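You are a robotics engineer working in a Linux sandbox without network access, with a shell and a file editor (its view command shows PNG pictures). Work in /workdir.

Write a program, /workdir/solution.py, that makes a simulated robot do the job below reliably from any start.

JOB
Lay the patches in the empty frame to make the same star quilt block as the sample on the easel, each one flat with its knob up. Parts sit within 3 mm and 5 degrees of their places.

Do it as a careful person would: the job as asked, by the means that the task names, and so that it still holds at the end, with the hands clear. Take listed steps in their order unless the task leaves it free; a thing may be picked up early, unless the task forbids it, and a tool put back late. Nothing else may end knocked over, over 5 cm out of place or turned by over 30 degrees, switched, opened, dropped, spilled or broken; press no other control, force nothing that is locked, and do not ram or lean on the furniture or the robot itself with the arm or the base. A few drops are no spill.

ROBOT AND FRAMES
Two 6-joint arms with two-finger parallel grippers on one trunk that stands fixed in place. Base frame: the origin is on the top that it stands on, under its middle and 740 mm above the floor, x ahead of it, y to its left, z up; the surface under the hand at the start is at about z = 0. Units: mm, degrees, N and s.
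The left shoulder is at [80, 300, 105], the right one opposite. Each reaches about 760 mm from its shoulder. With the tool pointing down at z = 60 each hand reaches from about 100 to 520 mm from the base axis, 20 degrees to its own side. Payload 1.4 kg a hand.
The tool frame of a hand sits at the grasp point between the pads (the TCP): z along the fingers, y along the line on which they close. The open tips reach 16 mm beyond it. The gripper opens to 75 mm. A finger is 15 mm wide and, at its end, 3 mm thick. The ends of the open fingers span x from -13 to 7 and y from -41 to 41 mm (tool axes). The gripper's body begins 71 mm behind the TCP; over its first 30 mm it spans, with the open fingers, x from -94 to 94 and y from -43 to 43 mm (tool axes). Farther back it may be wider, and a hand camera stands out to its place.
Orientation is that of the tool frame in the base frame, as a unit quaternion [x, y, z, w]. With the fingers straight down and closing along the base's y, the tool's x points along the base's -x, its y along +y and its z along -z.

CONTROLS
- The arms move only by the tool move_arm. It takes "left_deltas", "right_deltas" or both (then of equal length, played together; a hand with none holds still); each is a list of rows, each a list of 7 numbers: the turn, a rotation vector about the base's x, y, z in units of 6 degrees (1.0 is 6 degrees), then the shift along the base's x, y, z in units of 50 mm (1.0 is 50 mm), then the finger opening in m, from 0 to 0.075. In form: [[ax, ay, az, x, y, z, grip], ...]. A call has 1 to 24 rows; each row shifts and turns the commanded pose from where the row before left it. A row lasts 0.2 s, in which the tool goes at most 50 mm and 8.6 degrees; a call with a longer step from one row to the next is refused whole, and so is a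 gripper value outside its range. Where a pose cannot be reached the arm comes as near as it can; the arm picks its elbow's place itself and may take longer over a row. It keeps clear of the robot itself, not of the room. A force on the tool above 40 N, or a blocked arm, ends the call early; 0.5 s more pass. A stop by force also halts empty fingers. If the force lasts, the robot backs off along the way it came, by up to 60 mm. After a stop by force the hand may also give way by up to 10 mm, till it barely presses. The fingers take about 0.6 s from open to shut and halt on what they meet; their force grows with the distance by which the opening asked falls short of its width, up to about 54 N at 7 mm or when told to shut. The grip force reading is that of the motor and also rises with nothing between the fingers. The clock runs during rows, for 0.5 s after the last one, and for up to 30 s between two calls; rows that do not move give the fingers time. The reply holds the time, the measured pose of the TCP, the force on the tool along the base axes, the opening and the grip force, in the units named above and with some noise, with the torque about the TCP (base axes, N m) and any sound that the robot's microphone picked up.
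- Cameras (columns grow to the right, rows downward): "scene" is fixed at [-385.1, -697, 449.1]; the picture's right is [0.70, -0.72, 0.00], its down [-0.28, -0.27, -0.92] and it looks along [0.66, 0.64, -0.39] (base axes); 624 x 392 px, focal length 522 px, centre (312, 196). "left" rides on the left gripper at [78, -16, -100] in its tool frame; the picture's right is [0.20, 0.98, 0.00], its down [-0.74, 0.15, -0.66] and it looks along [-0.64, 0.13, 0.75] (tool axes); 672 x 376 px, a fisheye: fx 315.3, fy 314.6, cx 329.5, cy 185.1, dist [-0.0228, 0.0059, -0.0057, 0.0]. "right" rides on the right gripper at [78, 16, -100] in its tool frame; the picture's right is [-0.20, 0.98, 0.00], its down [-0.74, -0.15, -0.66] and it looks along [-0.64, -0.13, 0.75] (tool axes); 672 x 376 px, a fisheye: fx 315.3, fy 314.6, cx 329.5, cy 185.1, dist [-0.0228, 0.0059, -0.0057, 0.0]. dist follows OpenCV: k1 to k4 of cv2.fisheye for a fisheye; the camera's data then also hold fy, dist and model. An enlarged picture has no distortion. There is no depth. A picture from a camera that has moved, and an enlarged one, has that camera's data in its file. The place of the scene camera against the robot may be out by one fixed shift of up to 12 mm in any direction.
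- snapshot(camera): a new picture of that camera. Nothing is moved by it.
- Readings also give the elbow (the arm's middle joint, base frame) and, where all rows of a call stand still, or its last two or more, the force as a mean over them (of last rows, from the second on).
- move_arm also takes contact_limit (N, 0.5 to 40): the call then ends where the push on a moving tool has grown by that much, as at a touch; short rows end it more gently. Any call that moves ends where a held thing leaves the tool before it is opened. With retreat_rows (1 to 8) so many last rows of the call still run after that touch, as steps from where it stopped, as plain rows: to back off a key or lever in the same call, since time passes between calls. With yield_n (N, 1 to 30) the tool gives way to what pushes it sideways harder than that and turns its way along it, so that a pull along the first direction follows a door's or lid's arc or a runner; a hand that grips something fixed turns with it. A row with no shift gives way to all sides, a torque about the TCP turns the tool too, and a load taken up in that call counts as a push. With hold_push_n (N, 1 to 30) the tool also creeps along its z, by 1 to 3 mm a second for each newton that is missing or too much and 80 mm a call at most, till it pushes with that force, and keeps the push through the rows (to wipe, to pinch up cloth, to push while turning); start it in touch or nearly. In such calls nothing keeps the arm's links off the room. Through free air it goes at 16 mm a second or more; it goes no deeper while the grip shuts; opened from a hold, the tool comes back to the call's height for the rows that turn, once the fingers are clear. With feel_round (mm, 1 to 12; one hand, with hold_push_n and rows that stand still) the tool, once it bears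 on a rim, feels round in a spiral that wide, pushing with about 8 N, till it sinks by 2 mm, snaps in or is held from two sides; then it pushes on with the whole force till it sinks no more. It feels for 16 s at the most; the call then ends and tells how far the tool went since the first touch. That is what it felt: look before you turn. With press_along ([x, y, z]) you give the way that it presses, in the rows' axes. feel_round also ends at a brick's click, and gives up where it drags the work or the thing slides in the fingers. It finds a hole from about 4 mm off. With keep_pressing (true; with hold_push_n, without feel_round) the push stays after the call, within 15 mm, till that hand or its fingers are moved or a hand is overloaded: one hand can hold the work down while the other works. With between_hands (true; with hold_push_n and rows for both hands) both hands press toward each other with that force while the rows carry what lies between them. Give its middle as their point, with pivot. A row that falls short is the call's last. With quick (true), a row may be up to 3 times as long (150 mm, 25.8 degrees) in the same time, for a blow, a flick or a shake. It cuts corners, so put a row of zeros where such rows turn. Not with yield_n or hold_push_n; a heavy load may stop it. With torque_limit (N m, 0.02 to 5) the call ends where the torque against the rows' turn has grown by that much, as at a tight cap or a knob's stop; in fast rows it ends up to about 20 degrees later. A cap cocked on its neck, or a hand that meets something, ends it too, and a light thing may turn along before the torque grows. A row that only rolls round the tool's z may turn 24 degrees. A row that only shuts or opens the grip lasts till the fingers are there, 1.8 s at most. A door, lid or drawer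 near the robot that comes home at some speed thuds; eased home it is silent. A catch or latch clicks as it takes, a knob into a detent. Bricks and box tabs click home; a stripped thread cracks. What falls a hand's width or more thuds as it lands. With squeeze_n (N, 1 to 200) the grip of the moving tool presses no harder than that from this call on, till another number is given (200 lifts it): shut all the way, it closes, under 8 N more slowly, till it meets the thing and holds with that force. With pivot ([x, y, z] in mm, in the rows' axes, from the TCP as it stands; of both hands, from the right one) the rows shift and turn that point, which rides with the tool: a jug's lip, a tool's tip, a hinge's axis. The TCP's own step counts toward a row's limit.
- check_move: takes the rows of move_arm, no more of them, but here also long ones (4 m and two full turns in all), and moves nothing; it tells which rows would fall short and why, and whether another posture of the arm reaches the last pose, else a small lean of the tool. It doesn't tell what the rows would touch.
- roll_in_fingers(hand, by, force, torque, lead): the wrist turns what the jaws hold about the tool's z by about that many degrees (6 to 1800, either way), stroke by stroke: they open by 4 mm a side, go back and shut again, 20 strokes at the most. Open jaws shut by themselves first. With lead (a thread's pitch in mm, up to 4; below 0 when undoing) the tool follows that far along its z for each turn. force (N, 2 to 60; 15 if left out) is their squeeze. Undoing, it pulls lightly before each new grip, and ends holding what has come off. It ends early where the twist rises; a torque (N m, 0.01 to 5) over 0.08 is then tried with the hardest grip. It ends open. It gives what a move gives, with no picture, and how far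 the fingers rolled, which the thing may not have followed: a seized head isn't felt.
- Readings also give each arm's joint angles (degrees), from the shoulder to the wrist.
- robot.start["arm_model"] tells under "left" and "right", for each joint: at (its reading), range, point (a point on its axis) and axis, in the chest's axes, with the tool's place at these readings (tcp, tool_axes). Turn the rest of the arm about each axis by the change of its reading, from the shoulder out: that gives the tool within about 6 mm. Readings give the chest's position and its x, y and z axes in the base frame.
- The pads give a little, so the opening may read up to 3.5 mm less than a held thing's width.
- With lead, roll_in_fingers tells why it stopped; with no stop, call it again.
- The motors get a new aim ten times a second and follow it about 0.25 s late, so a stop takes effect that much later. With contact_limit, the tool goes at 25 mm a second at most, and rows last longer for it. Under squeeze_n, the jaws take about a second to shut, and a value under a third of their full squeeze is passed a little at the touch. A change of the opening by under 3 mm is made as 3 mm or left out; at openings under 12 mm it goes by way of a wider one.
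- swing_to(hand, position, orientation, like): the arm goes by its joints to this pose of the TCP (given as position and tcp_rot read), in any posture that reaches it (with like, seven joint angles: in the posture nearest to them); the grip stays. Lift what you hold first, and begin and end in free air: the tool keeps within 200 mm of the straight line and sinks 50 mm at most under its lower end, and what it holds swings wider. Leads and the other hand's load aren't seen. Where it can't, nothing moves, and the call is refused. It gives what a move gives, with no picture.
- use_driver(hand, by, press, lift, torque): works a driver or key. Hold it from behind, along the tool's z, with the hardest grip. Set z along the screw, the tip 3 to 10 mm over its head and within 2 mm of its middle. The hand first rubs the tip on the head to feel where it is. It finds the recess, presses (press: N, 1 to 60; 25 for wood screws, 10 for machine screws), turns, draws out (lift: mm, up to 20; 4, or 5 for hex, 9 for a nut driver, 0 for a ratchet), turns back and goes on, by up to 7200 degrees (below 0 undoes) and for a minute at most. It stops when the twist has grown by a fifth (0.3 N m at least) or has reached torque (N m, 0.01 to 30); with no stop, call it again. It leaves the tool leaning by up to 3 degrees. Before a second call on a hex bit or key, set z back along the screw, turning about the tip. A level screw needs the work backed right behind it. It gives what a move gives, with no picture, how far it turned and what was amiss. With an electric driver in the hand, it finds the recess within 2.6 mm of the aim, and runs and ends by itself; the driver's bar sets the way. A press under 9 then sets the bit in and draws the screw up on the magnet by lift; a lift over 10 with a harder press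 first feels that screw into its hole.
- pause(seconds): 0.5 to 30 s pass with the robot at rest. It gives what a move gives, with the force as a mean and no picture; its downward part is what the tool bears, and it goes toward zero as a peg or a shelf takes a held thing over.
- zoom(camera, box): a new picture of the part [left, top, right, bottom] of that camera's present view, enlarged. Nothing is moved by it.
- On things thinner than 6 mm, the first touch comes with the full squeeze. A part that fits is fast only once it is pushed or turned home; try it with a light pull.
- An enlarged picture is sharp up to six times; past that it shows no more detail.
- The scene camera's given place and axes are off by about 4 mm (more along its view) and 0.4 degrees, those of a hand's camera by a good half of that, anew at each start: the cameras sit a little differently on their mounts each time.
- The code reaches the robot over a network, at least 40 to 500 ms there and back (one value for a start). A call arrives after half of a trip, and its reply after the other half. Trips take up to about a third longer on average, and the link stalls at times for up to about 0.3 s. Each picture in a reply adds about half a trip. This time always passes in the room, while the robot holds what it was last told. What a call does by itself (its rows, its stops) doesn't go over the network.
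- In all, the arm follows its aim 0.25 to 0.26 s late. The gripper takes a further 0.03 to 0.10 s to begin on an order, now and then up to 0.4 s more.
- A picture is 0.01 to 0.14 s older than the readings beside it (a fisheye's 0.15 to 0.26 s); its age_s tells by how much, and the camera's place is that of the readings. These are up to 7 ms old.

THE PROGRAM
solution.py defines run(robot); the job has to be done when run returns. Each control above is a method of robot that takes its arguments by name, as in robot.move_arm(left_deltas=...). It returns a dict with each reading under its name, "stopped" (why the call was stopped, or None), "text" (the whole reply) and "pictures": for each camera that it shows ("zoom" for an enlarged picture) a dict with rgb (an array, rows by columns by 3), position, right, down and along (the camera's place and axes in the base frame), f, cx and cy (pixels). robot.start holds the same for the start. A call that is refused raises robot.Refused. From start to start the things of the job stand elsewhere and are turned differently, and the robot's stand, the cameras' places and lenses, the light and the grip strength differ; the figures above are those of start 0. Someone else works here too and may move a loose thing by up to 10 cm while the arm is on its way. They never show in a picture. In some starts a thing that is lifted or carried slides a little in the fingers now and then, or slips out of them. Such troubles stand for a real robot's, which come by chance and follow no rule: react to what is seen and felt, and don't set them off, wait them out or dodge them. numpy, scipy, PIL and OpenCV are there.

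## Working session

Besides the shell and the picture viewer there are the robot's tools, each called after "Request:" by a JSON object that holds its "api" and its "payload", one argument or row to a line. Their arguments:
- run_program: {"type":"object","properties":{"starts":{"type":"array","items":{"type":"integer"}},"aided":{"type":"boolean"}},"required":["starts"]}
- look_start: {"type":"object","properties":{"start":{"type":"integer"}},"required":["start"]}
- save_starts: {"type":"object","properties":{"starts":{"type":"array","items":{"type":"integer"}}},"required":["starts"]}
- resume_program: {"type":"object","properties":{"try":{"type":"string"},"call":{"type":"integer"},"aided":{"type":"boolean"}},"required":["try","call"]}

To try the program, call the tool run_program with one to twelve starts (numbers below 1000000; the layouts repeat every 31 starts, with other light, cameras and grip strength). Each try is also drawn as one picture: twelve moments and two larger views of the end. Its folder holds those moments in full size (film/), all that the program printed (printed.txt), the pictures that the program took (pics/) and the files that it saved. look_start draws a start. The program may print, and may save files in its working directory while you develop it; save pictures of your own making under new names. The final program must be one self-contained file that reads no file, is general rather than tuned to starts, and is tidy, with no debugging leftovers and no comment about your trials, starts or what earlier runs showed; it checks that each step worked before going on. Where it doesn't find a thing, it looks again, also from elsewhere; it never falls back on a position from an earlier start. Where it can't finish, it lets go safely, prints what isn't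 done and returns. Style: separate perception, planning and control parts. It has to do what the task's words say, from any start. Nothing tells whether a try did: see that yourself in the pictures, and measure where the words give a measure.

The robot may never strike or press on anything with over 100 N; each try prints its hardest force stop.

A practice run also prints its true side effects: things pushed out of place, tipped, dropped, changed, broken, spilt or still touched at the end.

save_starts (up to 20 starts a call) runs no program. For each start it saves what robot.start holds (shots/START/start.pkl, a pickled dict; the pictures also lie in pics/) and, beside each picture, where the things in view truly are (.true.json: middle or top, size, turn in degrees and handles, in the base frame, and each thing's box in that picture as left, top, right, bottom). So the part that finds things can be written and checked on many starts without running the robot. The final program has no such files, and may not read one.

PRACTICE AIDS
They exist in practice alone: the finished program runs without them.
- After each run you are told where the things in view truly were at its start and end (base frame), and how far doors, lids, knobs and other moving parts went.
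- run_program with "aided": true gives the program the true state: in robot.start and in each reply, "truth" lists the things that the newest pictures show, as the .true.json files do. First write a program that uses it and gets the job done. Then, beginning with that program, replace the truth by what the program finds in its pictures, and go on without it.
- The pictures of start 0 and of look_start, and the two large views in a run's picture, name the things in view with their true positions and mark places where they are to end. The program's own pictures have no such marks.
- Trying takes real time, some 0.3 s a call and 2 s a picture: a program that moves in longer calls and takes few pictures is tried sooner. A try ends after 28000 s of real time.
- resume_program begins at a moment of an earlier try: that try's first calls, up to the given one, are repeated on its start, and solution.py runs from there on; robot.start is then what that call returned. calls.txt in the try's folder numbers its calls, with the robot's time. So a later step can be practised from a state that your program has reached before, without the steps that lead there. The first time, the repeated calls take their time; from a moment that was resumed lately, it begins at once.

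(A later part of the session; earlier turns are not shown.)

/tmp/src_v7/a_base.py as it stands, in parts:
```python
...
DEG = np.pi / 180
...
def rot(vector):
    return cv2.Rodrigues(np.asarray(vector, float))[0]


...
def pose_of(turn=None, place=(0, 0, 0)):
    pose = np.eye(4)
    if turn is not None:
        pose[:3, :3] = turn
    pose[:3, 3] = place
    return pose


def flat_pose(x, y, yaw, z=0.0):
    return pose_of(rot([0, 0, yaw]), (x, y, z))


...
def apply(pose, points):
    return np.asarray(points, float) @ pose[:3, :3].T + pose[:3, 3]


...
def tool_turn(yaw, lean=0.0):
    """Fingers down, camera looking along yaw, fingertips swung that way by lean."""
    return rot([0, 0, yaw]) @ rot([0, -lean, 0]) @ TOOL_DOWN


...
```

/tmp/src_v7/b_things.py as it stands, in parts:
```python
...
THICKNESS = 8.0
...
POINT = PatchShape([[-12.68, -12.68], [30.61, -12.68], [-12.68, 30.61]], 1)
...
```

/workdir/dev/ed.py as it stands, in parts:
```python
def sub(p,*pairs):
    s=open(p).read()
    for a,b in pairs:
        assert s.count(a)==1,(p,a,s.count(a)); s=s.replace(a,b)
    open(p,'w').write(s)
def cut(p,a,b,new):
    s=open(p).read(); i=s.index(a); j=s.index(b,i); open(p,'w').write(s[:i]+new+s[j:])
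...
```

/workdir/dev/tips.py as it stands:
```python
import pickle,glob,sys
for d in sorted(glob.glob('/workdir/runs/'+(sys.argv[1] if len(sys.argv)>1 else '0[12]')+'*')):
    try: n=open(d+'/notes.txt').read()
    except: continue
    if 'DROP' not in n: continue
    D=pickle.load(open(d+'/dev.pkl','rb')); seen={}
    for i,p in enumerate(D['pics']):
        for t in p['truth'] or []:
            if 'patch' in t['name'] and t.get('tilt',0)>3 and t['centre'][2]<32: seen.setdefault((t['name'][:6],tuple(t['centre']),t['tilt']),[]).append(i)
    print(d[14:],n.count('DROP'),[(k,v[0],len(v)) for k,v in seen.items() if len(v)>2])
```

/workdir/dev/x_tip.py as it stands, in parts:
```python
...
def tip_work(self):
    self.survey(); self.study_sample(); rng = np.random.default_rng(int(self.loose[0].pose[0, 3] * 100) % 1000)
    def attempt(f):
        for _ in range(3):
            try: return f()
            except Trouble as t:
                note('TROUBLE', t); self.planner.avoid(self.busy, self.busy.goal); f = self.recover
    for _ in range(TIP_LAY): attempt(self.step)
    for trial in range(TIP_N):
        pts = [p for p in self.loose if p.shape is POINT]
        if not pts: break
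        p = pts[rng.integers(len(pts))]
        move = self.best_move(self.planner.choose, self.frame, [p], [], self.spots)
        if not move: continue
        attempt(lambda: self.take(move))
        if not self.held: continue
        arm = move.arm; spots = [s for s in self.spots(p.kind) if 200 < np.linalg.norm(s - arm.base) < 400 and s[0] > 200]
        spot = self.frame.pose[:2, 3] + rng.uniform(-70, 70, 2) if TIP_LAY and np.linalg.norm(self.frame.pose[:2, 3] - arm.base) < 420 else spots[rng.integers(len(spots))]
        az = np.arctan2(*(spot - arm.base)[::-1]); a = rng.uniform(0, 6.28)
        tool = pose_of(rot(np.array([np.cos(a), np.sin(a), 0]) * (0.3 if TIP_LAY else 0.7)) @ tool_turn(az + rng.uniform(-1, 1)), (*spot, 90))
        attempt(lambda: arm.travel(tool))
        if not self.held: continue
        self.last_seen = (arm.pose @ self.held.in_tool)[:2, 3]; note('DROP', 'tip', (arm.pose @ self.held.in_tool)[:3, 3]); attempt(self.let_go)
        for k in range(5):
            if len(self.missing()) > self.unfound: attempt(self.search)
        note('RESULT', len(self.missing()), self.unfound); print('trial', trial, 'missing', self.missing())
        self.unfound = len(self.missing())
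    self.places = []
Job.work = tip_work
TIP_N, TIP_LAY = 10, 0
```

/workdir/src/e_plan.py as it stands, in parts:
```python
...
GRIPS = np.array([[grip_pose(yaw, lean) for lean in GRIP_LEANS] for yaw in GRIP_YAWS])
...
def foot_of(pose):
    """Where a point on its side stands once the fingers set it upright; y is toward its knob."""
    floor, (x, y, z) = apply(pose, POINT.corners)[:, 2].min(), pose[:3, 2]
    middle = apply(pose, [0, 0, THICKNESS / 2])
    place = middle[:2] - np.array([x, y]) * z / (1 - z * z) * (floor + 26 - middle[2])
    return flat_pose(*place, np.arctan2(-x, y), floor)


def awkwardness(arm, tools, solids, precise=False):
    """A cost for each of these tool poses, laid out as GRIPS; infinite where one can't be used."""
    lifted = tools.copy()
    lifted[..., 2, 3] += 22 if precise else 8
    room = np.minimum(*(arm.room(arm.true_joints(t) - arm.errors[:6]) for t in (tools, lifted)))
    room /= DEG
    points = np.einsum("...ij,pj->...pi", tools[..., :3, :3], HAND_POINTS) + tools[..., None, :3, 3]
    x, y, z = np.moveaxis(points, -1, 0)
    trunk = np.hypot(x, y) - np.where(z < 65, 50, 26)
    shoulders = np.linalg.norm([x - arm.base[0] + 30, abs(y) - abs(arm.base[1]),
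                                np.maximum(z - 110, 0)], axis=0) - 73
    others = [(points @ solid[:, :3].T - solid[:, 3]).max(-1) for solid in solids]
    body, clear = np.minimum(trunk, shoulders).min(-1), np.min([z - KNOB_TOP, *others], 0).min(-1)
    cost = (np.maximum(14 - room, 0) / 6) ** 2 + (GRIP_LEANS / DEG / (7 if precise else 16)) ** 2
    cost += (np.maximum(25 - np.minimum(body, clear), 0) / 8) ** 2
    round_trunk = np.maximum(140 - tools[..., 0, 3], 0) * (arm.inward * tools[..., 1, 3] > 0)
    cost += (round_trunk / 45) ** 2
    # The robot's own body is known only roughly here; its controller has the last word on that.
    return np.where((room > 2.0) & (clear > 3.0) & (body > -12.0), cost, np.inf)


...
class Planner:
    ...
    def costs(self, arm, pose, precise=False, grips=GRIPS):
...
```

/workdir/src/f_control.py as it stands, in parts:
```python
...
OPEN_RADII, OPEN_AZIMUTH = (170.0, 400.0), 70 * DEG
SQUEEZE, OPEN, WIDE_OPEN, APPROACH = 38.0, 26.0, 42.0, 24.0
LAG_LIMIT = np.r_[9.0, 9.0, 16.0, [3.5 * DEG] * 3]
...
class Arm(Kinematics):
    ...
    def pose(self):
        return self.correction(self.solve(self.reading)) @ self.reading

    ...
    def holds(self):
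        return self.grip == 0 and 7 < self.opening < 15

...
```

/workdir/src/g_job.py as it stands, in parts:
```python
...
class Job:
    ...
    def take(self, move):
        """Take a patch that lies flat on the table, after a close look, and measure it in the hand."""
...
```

Request:
{"api": "run_program", "payload": {
  "starts": [3,9],
  "aided": true
}}

```text
start 3: the program ran to its end; ended at 601 s after 237 calls; force stops 0; side effects: none; picture: runs/031_start3/film.png
truly, at the start (base frame, mm): centre patch middle [541.0, 170.0, 11.0], turned -76.0 degrees; blue point patch middle [134.0, 76.0, 11.0], turned -58.0 degrees; blue point patch middle [179.0, -315.0, 11.0], turned 16.0 degrees; blue point patch middle [412.0, 192.0, 11.0], turned 177.0 degrees; blue point patch middle [151.0, -86.0, 11.0], turned 14.0 degrees; green point patch middle [178.0, -459.0, 11.0], turned 62.0 degrees; green point patch middle [512.0, 23.0, 11.0], turned 91.0 degrees; green point patch middle [139.0, 9.0, 11.0], turned 86.0 degrees; large triangle patch middle [482.0, 295.0, 11.0], turned -132.0 degrees; large triangle patch middle [382.0, -280.0, 11.0], turned -69.0 degrees; large triangle patch middle [516.0, -255.0, 11.0], turned 113.0 degrees; large triangle patch middle [495.0, -117.0, 11.0], turned -2.0 degrees; corner patch middle [290.0, -235.0, 11.0], turned 0.0 degrees; corner patch middle [266.0, 131.0, 11.0], turned 112.0 degrees; corner patch middle [229.0, 399.0, 11.0], turned -68.0 degrees; corner patch middle [414.0, -442.0, 11.0], turned -136.0 degrees
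truly, at the end (base frame, mm): centre patch middle [541.0, 170.0, 11.0], turned -76.0 degrees; blue point patch middle [134.0, 76.0, 11.0], turned -58.0 degrees; blue point patch middle [212.0, -402.0, 11.0], turned 150.0 degrees; blue point patch middle [319.0, 362.0, 11.0], turned 17.0 degrees; blue point patch middle [151.0, -86.0, 11.0], turned 14.0 degrees; green point patch middle [295.0, -438.0, 11.0], turned -141.0 degrees; green point patch middle [295.0, 211.0, 11.0], turned -22.0 degrees; green point patch middle [446.0, 423.0, 11.0], turned -74.0 degrees; green point patch middle [139.0, 9.0, 11.0], turned 86.0 degrees; large triangle patch middle [482.0, 295.0, 11.0], turned -132.0 degrees; large triangle patch middle [382.0, -280.0, 11.0], turned -69.0 degrees; large triangle patch middle [516.0, -255.0, 11.0], turned 113.0 degrees; large triangle patch middle [495.0, -117.0, 11.0], turned -2.0 degrees; corner patch middle [290.0, -235.0, 11.0], turned 0.0 degrees; corner patch middle [266.0, 131.0, 11.0], turned 112.0 degrees; corner patch middle [229.0, 399.0, 11.0], turned -68.0 degrees
trial 0 missing []
trial 1 missing []
trial 2 missing []
trial 3 missing []
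trial 4 missing []
trial 5 missing []
trial 6 missing []
trial 7 missing []
trial 8 missing []
trial 9 missing []
laid 0 worst 0

start 9: the program ran to its end; ended at 668 s after 258 calls; force stops 0; side effects: none; picture: runs/031_start9/film.png
truly, at the start (base frame, mm): centre patch middle [334.0, 216.0, 11.0], turned -6.0 degrees; blue point patch middle [136.0, 66.0, 11.0], turned -177.0 degrees; blue point patch middle [98.0, -76.0, 11.0], turned -43.0 degrees; blue point patch middle [238.0, 178.0, 11.0], turned 133.0 degrees; blue point patch middle [220.0, -367.0, 11.0], turned 109.0 degrees; green point patch middle [358.0, -429.0, 11.0], turned -4.0 degrees; green point patch middle [147.0, 233.0, 11.0], turned -103.0 degrees; green point patch middle [466.0, 266.0, 11.0], turned -103.0 degrees; green point patch middle [470.0, -189.0, 11.0], turned -43.0 degrees; large triangle patch middle [449.0, 449.0, 11.0], turned 95.0 degrees; large triangle patch middle [504.0, -350.0, 11.0], turned 28.0 degrees; large triangle patch middle [403.0, -328.0, 11.0], turned -79.0 degrees; large triangle patch middle [469.0, 56.0, 11.0], turned 91.0 degrees; corner patch middle [321.0, -347.0, 11.0], turned -39.0 degrees; corner patch middle [40.0, 159.0, 11.0], turned 6.0 degrees; corner patch middle [259.0, 418.0, 11.0], turned 129.0 degrees
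truly, at the end (base frame, mm): centre patch middle [334.0, 216.0, 11.0], turned -6.0 degrees; blue point patch middle [380.0, 500.0, 11.0], turned 40.0 degrees; blue point patch middle [332.0, -444.0, 11.0], turned -109.0 degrees; blue point patch middle [350.0, 296.0, 11.0], turned 136.0 degrees; blue point patch middle [220.0, -367.0, 11.0], turned 109.0 degrees; green point patch middle [292.0, -400.0, 11.0], turned -137.0 degrees; green point patch middle [455.0, 177.0, 11.0], turned 144.0 degrees; green point patch middle [466.0, 266.0, 11.0], turned -103.0 degrees; green point patch middle [342.0, -134.0, 11.0], turned -62.0 degrees; large triangle patch middle [449.0, 449.0, 11.0], turned 95.0 degrees; large triangle patch middle [504.0, -350.0, 11.0], turned 28.0 degrees; large triangle patch middle [403.0, -328.0, 11.0], turned -79.0 degrees; large triangle patch middle [469.0, 56.0, 11.0], turned 91.0 degrees; corner patch middle [321.0, -347.0, 11.0], turned -39.0 degrees; corner patch middle [40.0, 159.0, 11.0], turned 6.0 degrees; corner patch middle [259.0, 418.0, 11.0], turned 129.0 degrees
trial 0 missing []
trial 1 missing []
trial 2 missing []
trial 4 missing []
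trial 5 missing []
trial 6 missing []
trial 8 missing []
trial 9 missing []
laid 0 worst 0
```

```bash
cd /workdir; export OMP_NUM_THREADS=1 OPENBLAS_NUM_THREADS=1; python3 dev/ev.py 031; python3 dev/tips.py 031 | cut -c1-1200
```

```text
== 031_start3
DROP tip(229,-458,68) s => 0 0 DROP tip(268,-484,68) s => 0 0 DROP tip(291,-336,70) sx4 k- TP[p32 0.85 119° (268,-361,15)] 
94/p32 bluR* RIGHT(268,-361) c[0.84 0.0,0.0] T:fingers missed knob sx4 k- TP[p37 0.92 119° (254,-365,15)] 
113/p37 bluR* RIGHT(254,-365) c[0.93 1.2,0.0] sx2 => 0 0 DROP tip(315,274,69) s => 0 0 DROP tip(302,353,63) s => 0 0 DROP tip(406,233,74) sx2 => 0 0 DROP tip(292,209,68) s => 0 0 DROP tip(271,-441,63) s => 0 0 DROP tip(302,355,64) s => 0 0 DROP tip(426,412,67) s => 0 0
== 031_start9
DROP tip(327,-188,69) s => 0 0 DROP tip(362,388,68) s => 0 0 DROP tip(366,476,70) s => 0 0 pk[p30 0.0] T:blue is not where it was DROP tip(317,-433,68) sx4 k- TP[p36 0.07 0° (321,-429,0)] sx4 k- TP[p40 -0.29 90° (147,-153,21)] sx15 => 0 0 DROP tip(361,323,71) sx2 => 0 0 DROP tip(224,-436,70) s => 0 0 T:a pose is out of left arm's reach DROP tip(350,462,67) sx2 => 0 0 DROP tip(323,-149,68) s => 0 0
031_start3 10 [(('blue p', (268.0, -372.0, 17.0), 119), 29, 5), (('blue p', (256.0, -376.0, 17.0), 119), 34, 5)]
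031_start9 8 []
```

```bash
cd /workdir; export OMP_NUM_THREADS=1 OPENBLAS_NUM_THREADS=1; sed -n '/p32 .*MOVE/,/RESULT/p' runs/031_start3/notes.txt | cut -c1-140; python3 dev/view.py 031_start3 4 380 33 34 38 39
```

```text
[94 p32 259s] MOVE blue right 0.00 [ 268.1 -361. ] [ 250. -352.] relay RIGHT lean -0.00
[95 p32 272s] send right 20 [ 0.3 -0.7  1.   0.  -0.1  0.2] 41.80 None ()
[96 p33 272s] corner 0.84 [0. 0.]
[97 p33 274s] send right 4 [ 0.5 -0.5  1.3 -0.  -0.4  0.2] 41.80 None ()
[97 p33 274s] settle [ 0.1  0.6 -0.7  0.2  0.3 -0.2]
[98 p33 276s] send right 7 [-0.2 -0.6  1.8 -0.1 -0.4  0.1] 41.80 None ()
[99 p33 279s] send right 3 [ 1.2  0.3  1.4  0.1 -0.5  0.2] 6.80 None ()
[99 p33 279s] TROUBLE the fingers missed the knob
[100 p33 280s] send right 3 [-0.1  0.5  0.7  0.3 -0.1  0.1] 22.80 None ()
[101 p33 282s] send right 6 [-0.2  0.7 -2.   0.5  0.   0.1] 22.80 None ()
[102 p33 286s] send right 16 [ 0.5 -0.5 -0.5  0.1 -0.1 -0.3] 19.80 None ()
[103 p34 286s] search (blue)
[104 p34 293s] send right 26 [ 0.8 -0.9  1.1 -0.2 -0.3  0.4] 19.80 None ()
[105 p34 294s] send right 26 [ 0.8 -0.9  1.  -0.3 -0.2  0.5] 19.80 None ()
[106 p35 294s] search (blue)
[107 p35 301s] send right 41 [ 1.3 -0.4  0.3  0.1 -0.2 -0.2] 19.80 None ()
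[108 p35 305s] send right 41 [ 0.2 -0.4 -0.3 -0.   0.2 -0.1] 19.80 None ()
[109 p36 305s] search (blue)
[110 p36 312s] send right 25 [-0.2  0.   0.4 -0.1  0.   0.5] 19.80 None ()
[111 p36 313s] send right 25 [-0.2  0.   0.4 -0.1  0.   0.5] 19.80 None ()
[112 p37 313s] search (blue)
[112 p37 313s] KNOB blue 4 0.42 False
[112 p37 313s] TIPPED blue 0.92 119.00 [ 254.1 -365.2   15. ]
[113 p37 313s] MOVE blue right 0.84 [ 254.1 -365.2] [ 218. -384.] relay RIGHT lean -5.00
[114 p37 327s] send right 25 [-0.2 -0.8  1.7  0.  -0.3  0.1] 41.80 None ()
[115 p37 328s] send right 25 [-0.3 -0.7  1.7  0.  -0.3  0.1] 41.80 None ()
[116 p38 328s] corner 0.93 [1.2 0. ]
[117 p38 330s] send right 4 [-0.3 -0.6  1.1  0.  -0.3  0.1] 41.80 None ()
[117 p38 330s] settle [ 0.8  0.3  0.1 -0.   0.   0. ]
[118 p38 333s] send right 7 [ 0.2 -0.1  1.6  0.1 -0.3 -0.1] 41.80 None ()
[119 p38 335s] send right 3 [ 7.3  0.3  3.6  0.1 -1.4  0.3] 7.20 None ()
[120 p38 337s] send right 4 [-0.1  0.1 -1.8  0.1  0.5  0.2] 7.20 None ()
[121 p38 342s] send right 27 [ 0.8  0.3 -1.2 -0.4  0.   0.5] 7.20 None ()
[122 p38 344s] send right 27 [ 1.  -2.  -0.1 -0.4 -0.   0.1] 7.20 None ()
[123 p38 346s] send right 4 [ 0.6 -0.9  1.5 -0.4 -0.   0.1] 7.20 None ()
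[123 p38 346s] settle [-0.7  0.4 -0.4  0.4 -0.3  0. ]
[124 p38 348s] send right 6 [-0.  -0.5  3.4 -0.2  0.3  0.2] 7.20 None ()
[125 p38 349s] send right 3 [ 0.2 -1.2  2.1 -0.1  0.   0.3] 23.20 None ()
[126 p38 351s] send right 6 [-1.1  0.8 -2.4  0.3  0.2  0.2] 23.20 None ()
[127 p38 354s] send right 12 [ 0.8 -0.1  0.9  0.2 -0.1 -0.1] 20.20 None ()
[128 p39 354s] search (blue)
[129 p39 361s] send right 26 [-0.2 -0.8  0.9 -0.2 -0.  -0.1] 20.20 None ()
[130 p39 363s] send right 26 [-0.1 -0.6  0.8 -0.2  0.1  0. ] 20.20 None ()
[131 p40 363s] search ()
[131 p40 363s] RESULT 0 0
```

View /workdir/dev/t.jpg

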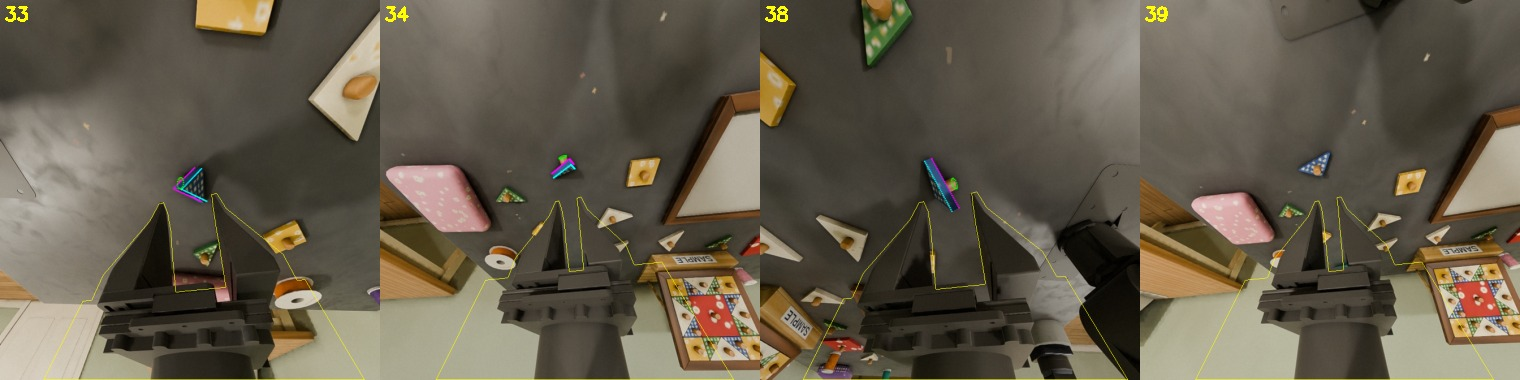

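```bash
cd /workdir; python3 - <<'EOF'
exec(open('dev/ed.py').read())
cut('src/e_plan.py','    floor, (x, y, z) = apply','\n\ndef awkwardness','''    x, y, _ = apply(pose, [0, 0, THICKNESS / 2])
    return flat_pose(x, y, np.arctan2(-pose[0, 2], pose[1, 2]), apply(pose, POINT.corners)[:, 2].min())
''')
sub('src/f_control.py',('38.0, 26.0, 42.0, 24.0','38.0, 26.0, 50.0, 24.0'),('7 < self.opening < 15','4 < self.opening < 15'))
sub('dev/x_tip.py',('''        attempt(lambda: self.take(move))
''','''        c = self.planner.costs(move.arm, p.pose)[:, 12] + rng.uniform(0, 6, 72)
        if c.min() > 12: continue
        move.grip = GRIPS[c.argmin(), 12]
        attempt(lambda: self.take(move))
'''),
('''        tool = pose_of(rot(np.array([np.cos(a), np.sin(a), 0]) * (0.3 if TIP_LAY else 0.7)) @ tool_turn(az + rng.uniform(-1, 1)), (*spot, 90))
''','''        tool = pose_of(tool_turn(az + rng.choice([-1, 1]) * rng.uniform(1.2, 1.8), -rng.uniform(38, 50) * DEG), (*spot, 62 if TIP_LAY else 48))
'''),('TIP_N, TIP_LAY = 10, 0','TIP_N, TIP_LAY = 12, 0'))
EOF
python3 dev/build.py dev dev/x_tip.py
```

```text
2173 lines
```

Request:
{"api": "run_program", "payload": {
  "starts": [3,9],
  "aided": true
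}}

```text
start 3: the program ran to its end; ended at 1037 s after 393 calls; force stops 0; side effects: none; picture: runs/032_start3/film.png
truly, at the start (base frame, mm): centre patch middle [541.0, 170.0, 11.0], turned -76.0 degrees; blue point patch middle [134.0, 76.0, 11.0], turned -58.0 degrees; blue point patch middle [179.0, -315.0, 11.0], turned 16.0 degrees; blue point patch middle [412.0, 192.0, 11.0], turned 177.0 degrees; blue point patch middle [151.0, -86.0, 11.0], turned 14.0 degrees; green point patch middle [178.0, -459.0, 11.0], turned 62.0 degrees; green point patch middle [512.0, 23.0, 11.0], turned 91.0 degrees; green point patch middle [139.0, 9.0, 11.0], turned 86.0 degrees; large triangle patch middle [482.0, 295.0, 11.0], turned -132.0 degrees; large triangle patch middle [382.0, -280.0, 11.0], turned -69.0 degrees; large triangle patch middle [516.0, -255.0, 11.0], turned 113.0 degrees; large triangle patch middle [495.0, -117.0, 11.0], turned -2.0 degrees; corner patch middle [290.0, -235.0, 11.0], turned 0.0 degrees; corner patch middle [266.0, 131.0, 11.0], turned 112.0 degrees; corner patch middle [229.0, 399.0, 11.0], turned -68.0 degrees; corner patch middle [414.0, -442.0, 11.0], turned -136.0 degrees
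truly, at the end (base frame, mm): centre patch middle [541.0, 170.0, 11.0], turned -76.0 degrees; blue point patch middle [415.0, 131.0, 11.0], turned -74.0 degrees; blue point patch middle [179.0, -315.0, 11.0], turned 16.0 degrees; blue point patch middle [373.0, 390.0, 11.0], turned -179.0 degrees; blue point patch middle [328.0, -475.0, 11.0], turned -165.0 degrees; green point patch middle [178.0, -459.0, 11.0], turned 62.0 degrees; green point patch middle [351.0, 196.0, 11.0], turned 136.0 degrees; green point patch middle [512.0, 23.0, 11.0], turned 91.0 degrees; green point patch middle [299.0, 369.0, 11.0], turned 29.0 degrees; large triangle patch middle [482.0, 295.0, 11.0], turned -132.0 degrees; large triangle patch middle [382.0, -280.0, 11.0], turned -69.0 degrees; large triangle patch middle [516.0, -255.0, 11.0], turned 113.0 degrees; large triangle patch middle [495.0, -117.0, 11.0], turned -2.0 degrees; corner patch middle [290.0, -235.0, 11.0], turned 0.0 degrees; corner patch middle [266.0, 131.0, 11.0], turned 112.0 degrees; corner patch middle [229.0, 399.0, 11.0], turned -68.0 degrees
trial 0 missing []
trial 1 missing []
trial 2 missing []
trial 3 missing []
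trial 4 missing []
trial 6 missing []
trial 7 missing []
trial 8 missing []
trial 9 missing []
trial 10 missing []
trial 11 missing []
laid 0 worst 0

start 9: the program ran to its end; ended at 1359 s after 529 calls; force stops 0; side effects: none; picture: runs/032_start9/film.png
truly, at the start (base frame, mm): centre patch middle [334.0, 216.0, 11.0], turned -6.0 degrees; blue point patch middle [136.0, 66.0, 11.0], turned -177.0 degrees; blue point patch middle [98.0, -76.0, 11.0], turned -43.0 degrees; blue point patch middle [238.0, 178.0, 11.0], turned 133.0 degrees; blue point patch middle [220.0, -367.0, 11.0], turned 109.0 degrees; green point patch middle [358.0, -429.0, 11.0], turned -4.0 degrees; green point patch middle [147.0, 233.0, 11.0], turned -103.0 degrees; green point patch middle [466.0, 266.0, 11.0], turned -103.0 degrees; green point patch middle [470.0, -189.0, 11.0], turned -43.0 degrees; large triangle patch middle [449.0, 449.0, 11.0], turned 95.0 degrees; large triangle patch middle [504.0, -350.0, 11.0], turned 28.0 degrees; large triangle patch middle [403.0, -328.0, 11.0], turned -79.0 degrees; large triangle patch middle [469.0, 56.0, 11.0], turned 91.0 degrees; corner patch middle [321.0, -347.0, 11.0], turned -39.0 degrees; corner patch middle [40.0, 159.0, 11.0], turned 6.0 degrees; corner patch middle [259.0, 418.0, 11.0], turned 129.0 degrees
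truly, at the end (base frame, mm): centre patch middle [334.0, 216.0, 11.0], turned -6.0 degrees; blue point patch middle [319.0, 420.0, 11.0], turned 179.0 degrees; blue point patch middle [257.0, -157.0, 11.0], turned -106.0 degrees; blue point patch middle [335.0, 373.0, 11.0], turned 18.0 degrees; blue point patch middle [308.0, -455.0, 11.0], turned 150.0 degrees; green point patch middle [303.0, -406.0, -1.0], turned -150.0 degrees; green point patch middle [147.0, 233.0, 11.0], turned -103.0 degrees; green point patch middle [466.0, 266.0, 11.0], turned -103.0 degrees; large triangle patch middle [449.0, 449.0, 11.0], turned 95.0 degrees; large triangle patch middle [504.0, -350.0, 11.0], turned 28.0 degrees; large triangle patch middle [403.0, -328.0, 11.0], turned -79.0 degrees; large triangle patch middle [469.0, 56.0, 11.0], turned 91.0 degrees; corner patch middle [321.0, -347.0, 11.0], turned -39.0 degrees; corner patch middle [40.0, 159.0, 11.0], turned 6.0 degrees; corner patch middle [259.0, 418.0, 11.0], turned 129.0 degrees; corner patch middle [226.0, -259.0, 11.0], turned -89.0 degrees
trial 0 missing []
trial 1 missing []
trial 2 missing []
trial 3 missing []
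trial 5 missing []
trial 6 missing []
trial 7 missing ['blue']
trial 8 missing ['green']
trial 9 missing ['green']
trial 10 missing ['green']
trial 11 missing ['green']
laid 0 worst 0
```

```bash
cd /workdir; export OMP_NUM_THREADS=1 OPENBLAS_NUM_THREADS=1; python3 dev/ev.py 032; python3 dev/tips.py 032 | cut -c1-1200
```

```text
== 032_start3
DROP tip(378,309,36) sx4 K[p26 0.82 (363,292,2)] TP[p26 0.89 90° (366,308,13)] 
68/p26 greL* RIGHT(366,308) c[0.88 0.0,0.0] s => 0 0 DROP tip(443,413,46) sx4 k- TP[p34 0.78 119° (483,434,23)] 
103/p34 greL* RIGHT(483,434) c[0.79 -1.2,1.2] T:fingers missed knob sx4 K[p39 0.42 (477,437,0)] TP[p39 0.86 119° (483,420,15)] 
122/p39 greL* RIGHT(483,420) c[0.9 1.2,1.2] s => 0 0 DROP tip(352,329,40) s => 0 0 DROP tip(278,233,34) s => 0 0 DROP tip(386,394,37) sx4 k- TP[p53 0.92 119° (383,412,15)] 
187/p53 bluL* RIGHT(383,412) c[0.89 0.0,0.0] s => 0 0 DROP tip(260,-427,42) sx3 => 0 0 DROP tip(352,183,40) sx4 k- TP[p66 0.92 119° (340,185,15)] 
249/p66 greL* RIGHT(340,185) c[0.91 0.0,1.2] s => 0 0 DROP tip(396,110,31) sx4 K[p74 0.47 (402,137,0)] TP[p74 0.86 119° (398,120,15)] 
287/p74 bluL* RIGHT(398,120) c[0.85 0.0,0.0] s => 0 0 DROP tip(386,461,34) s => 0 0 DROP tip(330,-462,47) sx4 K[p85 0.79 (320,-473,2)] TP[p85 0.77 90° (331,-461,13)] 
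339/p85 bluR* RIGHT(331,-461) c[0.73 0.0,-1.2] sx2 => 0 0 DROP tip(302,374,35) sx4 K[p94 0.78 (278,349,2)] TP[p94 0.85 90° (274,366,13)] 
379/p94 greL* RIGHT(274,366) c[0.77 0.0,0.0] s => 0 0
== 032_start9
DROP tip(333,-173,34) sx4 K[p26 0.64 (367,-164,2)] TP[p26 0.89 90° (363,-146,13)] 
70/p26 greR* RIGHT(363,-146) c[0.91 -1.2,0.0] s => 0 0 DROP tip(360,-466,34) sx4 K[p34 0.85 (384,-483,4)] TP[p34 0.62 90° (376,-496,13)] 
107/p34 bluR* RIGHT(376,-496) c[0.84 1.2,0.0] T:fingers missed knob sx4 K[p39 0.89 (382,-485,4)] TP[p39 0.59 30° (375,-493,6)] 
126/p39 bluR* CLEAR(382,-485) K[p40 0.91 (380,-485,4)] sx2 => 0 0 DROP tip(306,344,33) sx2 => 0 0 DROP tip(199,-464,36) sx4 K[p52 0.81 (208,-449,0)] TP[p52 0.88 90° (194,-456,13)] 
188/p52 greR* RIGHT(194,-456) c[0.81 0.0,0.0] s => 0 0 pk[p55 0.03] T:blue is not where it was DROP tip(233,-435,36) sx4 K[p61 0.82 (247,-428,2)] TP[p61 0.89 90° (234,-437,13)] 
230/p61 bluR* RIGHT(234,-437) c[0.88 -1.2,1.2] sx2 => 0 0 DROP tip(260,-183,35) sx4 k- TP[p70 0.95 119° (246,-178,15)] 
269/p70 greR* RIGHT(246,-178) c[0.96 -1.2,0.0] s => 0 0 DROP tip(327,-465,33) sx4 K[p78 0.51 (349,-467,0)] TP[p78 0.91 119° (345,-486,15)] 
305/p78 bluR* RIGHT(345,-486) c[0.92 0.0,1.2] sx4 K[p83 0.83 (303,-443,0)] TP[p83 0.89 0° (302,-443,0)] 
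327/p83 bluR* CLEAR(303,-443) K[p84 0.87 (302,-443,0)] sx4 K[p88 0.83 (315,-448,0)] TP[p88 0.88 0° (315,-447,0)] 
349/p88 bluR* CLEAR(315,-448) K[p89 0.87 (314,-447,0)] sx4 K[p93 0.84 (316,-447,0)] TP[p93 0.89 0° (316,-447,0)] 
371/p93 bluR* CLEAR(316,-447) K[p94 0.89 (315,-447,0)] sx4 K[p98 0.84 (316,-448,0)] TP[p98 0.89 0° (316,-448,0)] 
393/p98 bluR* CLEAR(316,-448) K[p99 0.87 (315,-448,0)] => 1 0 DROP tip(285,-392,36) sx2 => 1 1 DROP tip(332,467,35) sx3 => 1 1 DROP tip(235,-142,38) sx4 K[p114 0.44 (246,-161,0)] TP[p114 0.94 119° (239,-145,15)] 
468/p114 bluR* RIGHT(239,-145) c[0.94 -1.2,0.0] s => 1 1 DROP tip(332,428,52) sx4 k- TP[p122 0.87 119° (276,434,15)] 
505/p122 bluL* RIGHT(276,434) c[0.94 0.0,-1.2] sx4 => 1 1
032_start3 11 [(('green ', (369.0, 298.0, 1.0), 90), 23, 5), (('green ', (491.0, 451.0, 12.0), 152), 31, 5), (('green ', (491.0, 438.0, 17.0), 119), 36, 5), (('blue p', (379.0, 425.0, 17.0), 119), 50, 5), (('green ', (347.0, 181.0, -1.0), 119), 63, 5), (('blue p', (407.0, 124.0, -1.0), 119), 71, 5), (('blue p', (335.0, -467.0, 1.0), 90), 82, 5), (('green ', (273.0, 350.0, 21.0), 90), 91, 5)]
032_start9 11 [(('green ', (380.0, -157.0, 21.0), 90), 23, 5), (('blue p', (390.0, -497.0, 23.0), 64), 31, 5), (('blue p', (386.0, -500.0, 23.0), 55), 36, 5), (('green ', (207.0, -453.0, 1.0), 90), 49, 5), (('blue p', (251.0, -440.0, 21.0), 90), 58, 5), (('green ', (250.0, -175.0, -1.0), 119), 67, 5), (('blue p', (361.0, -477.0, 17.0), 119), 75, 5), (('green ', (303.0, -406.0, -1.0), 119), 102, 26), (('blue p', (246.0, -149.0, -1.0), 119), 111, 5), (('blue p', (293.0, 447.0, 17.0), 119), 119, 5)]
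```

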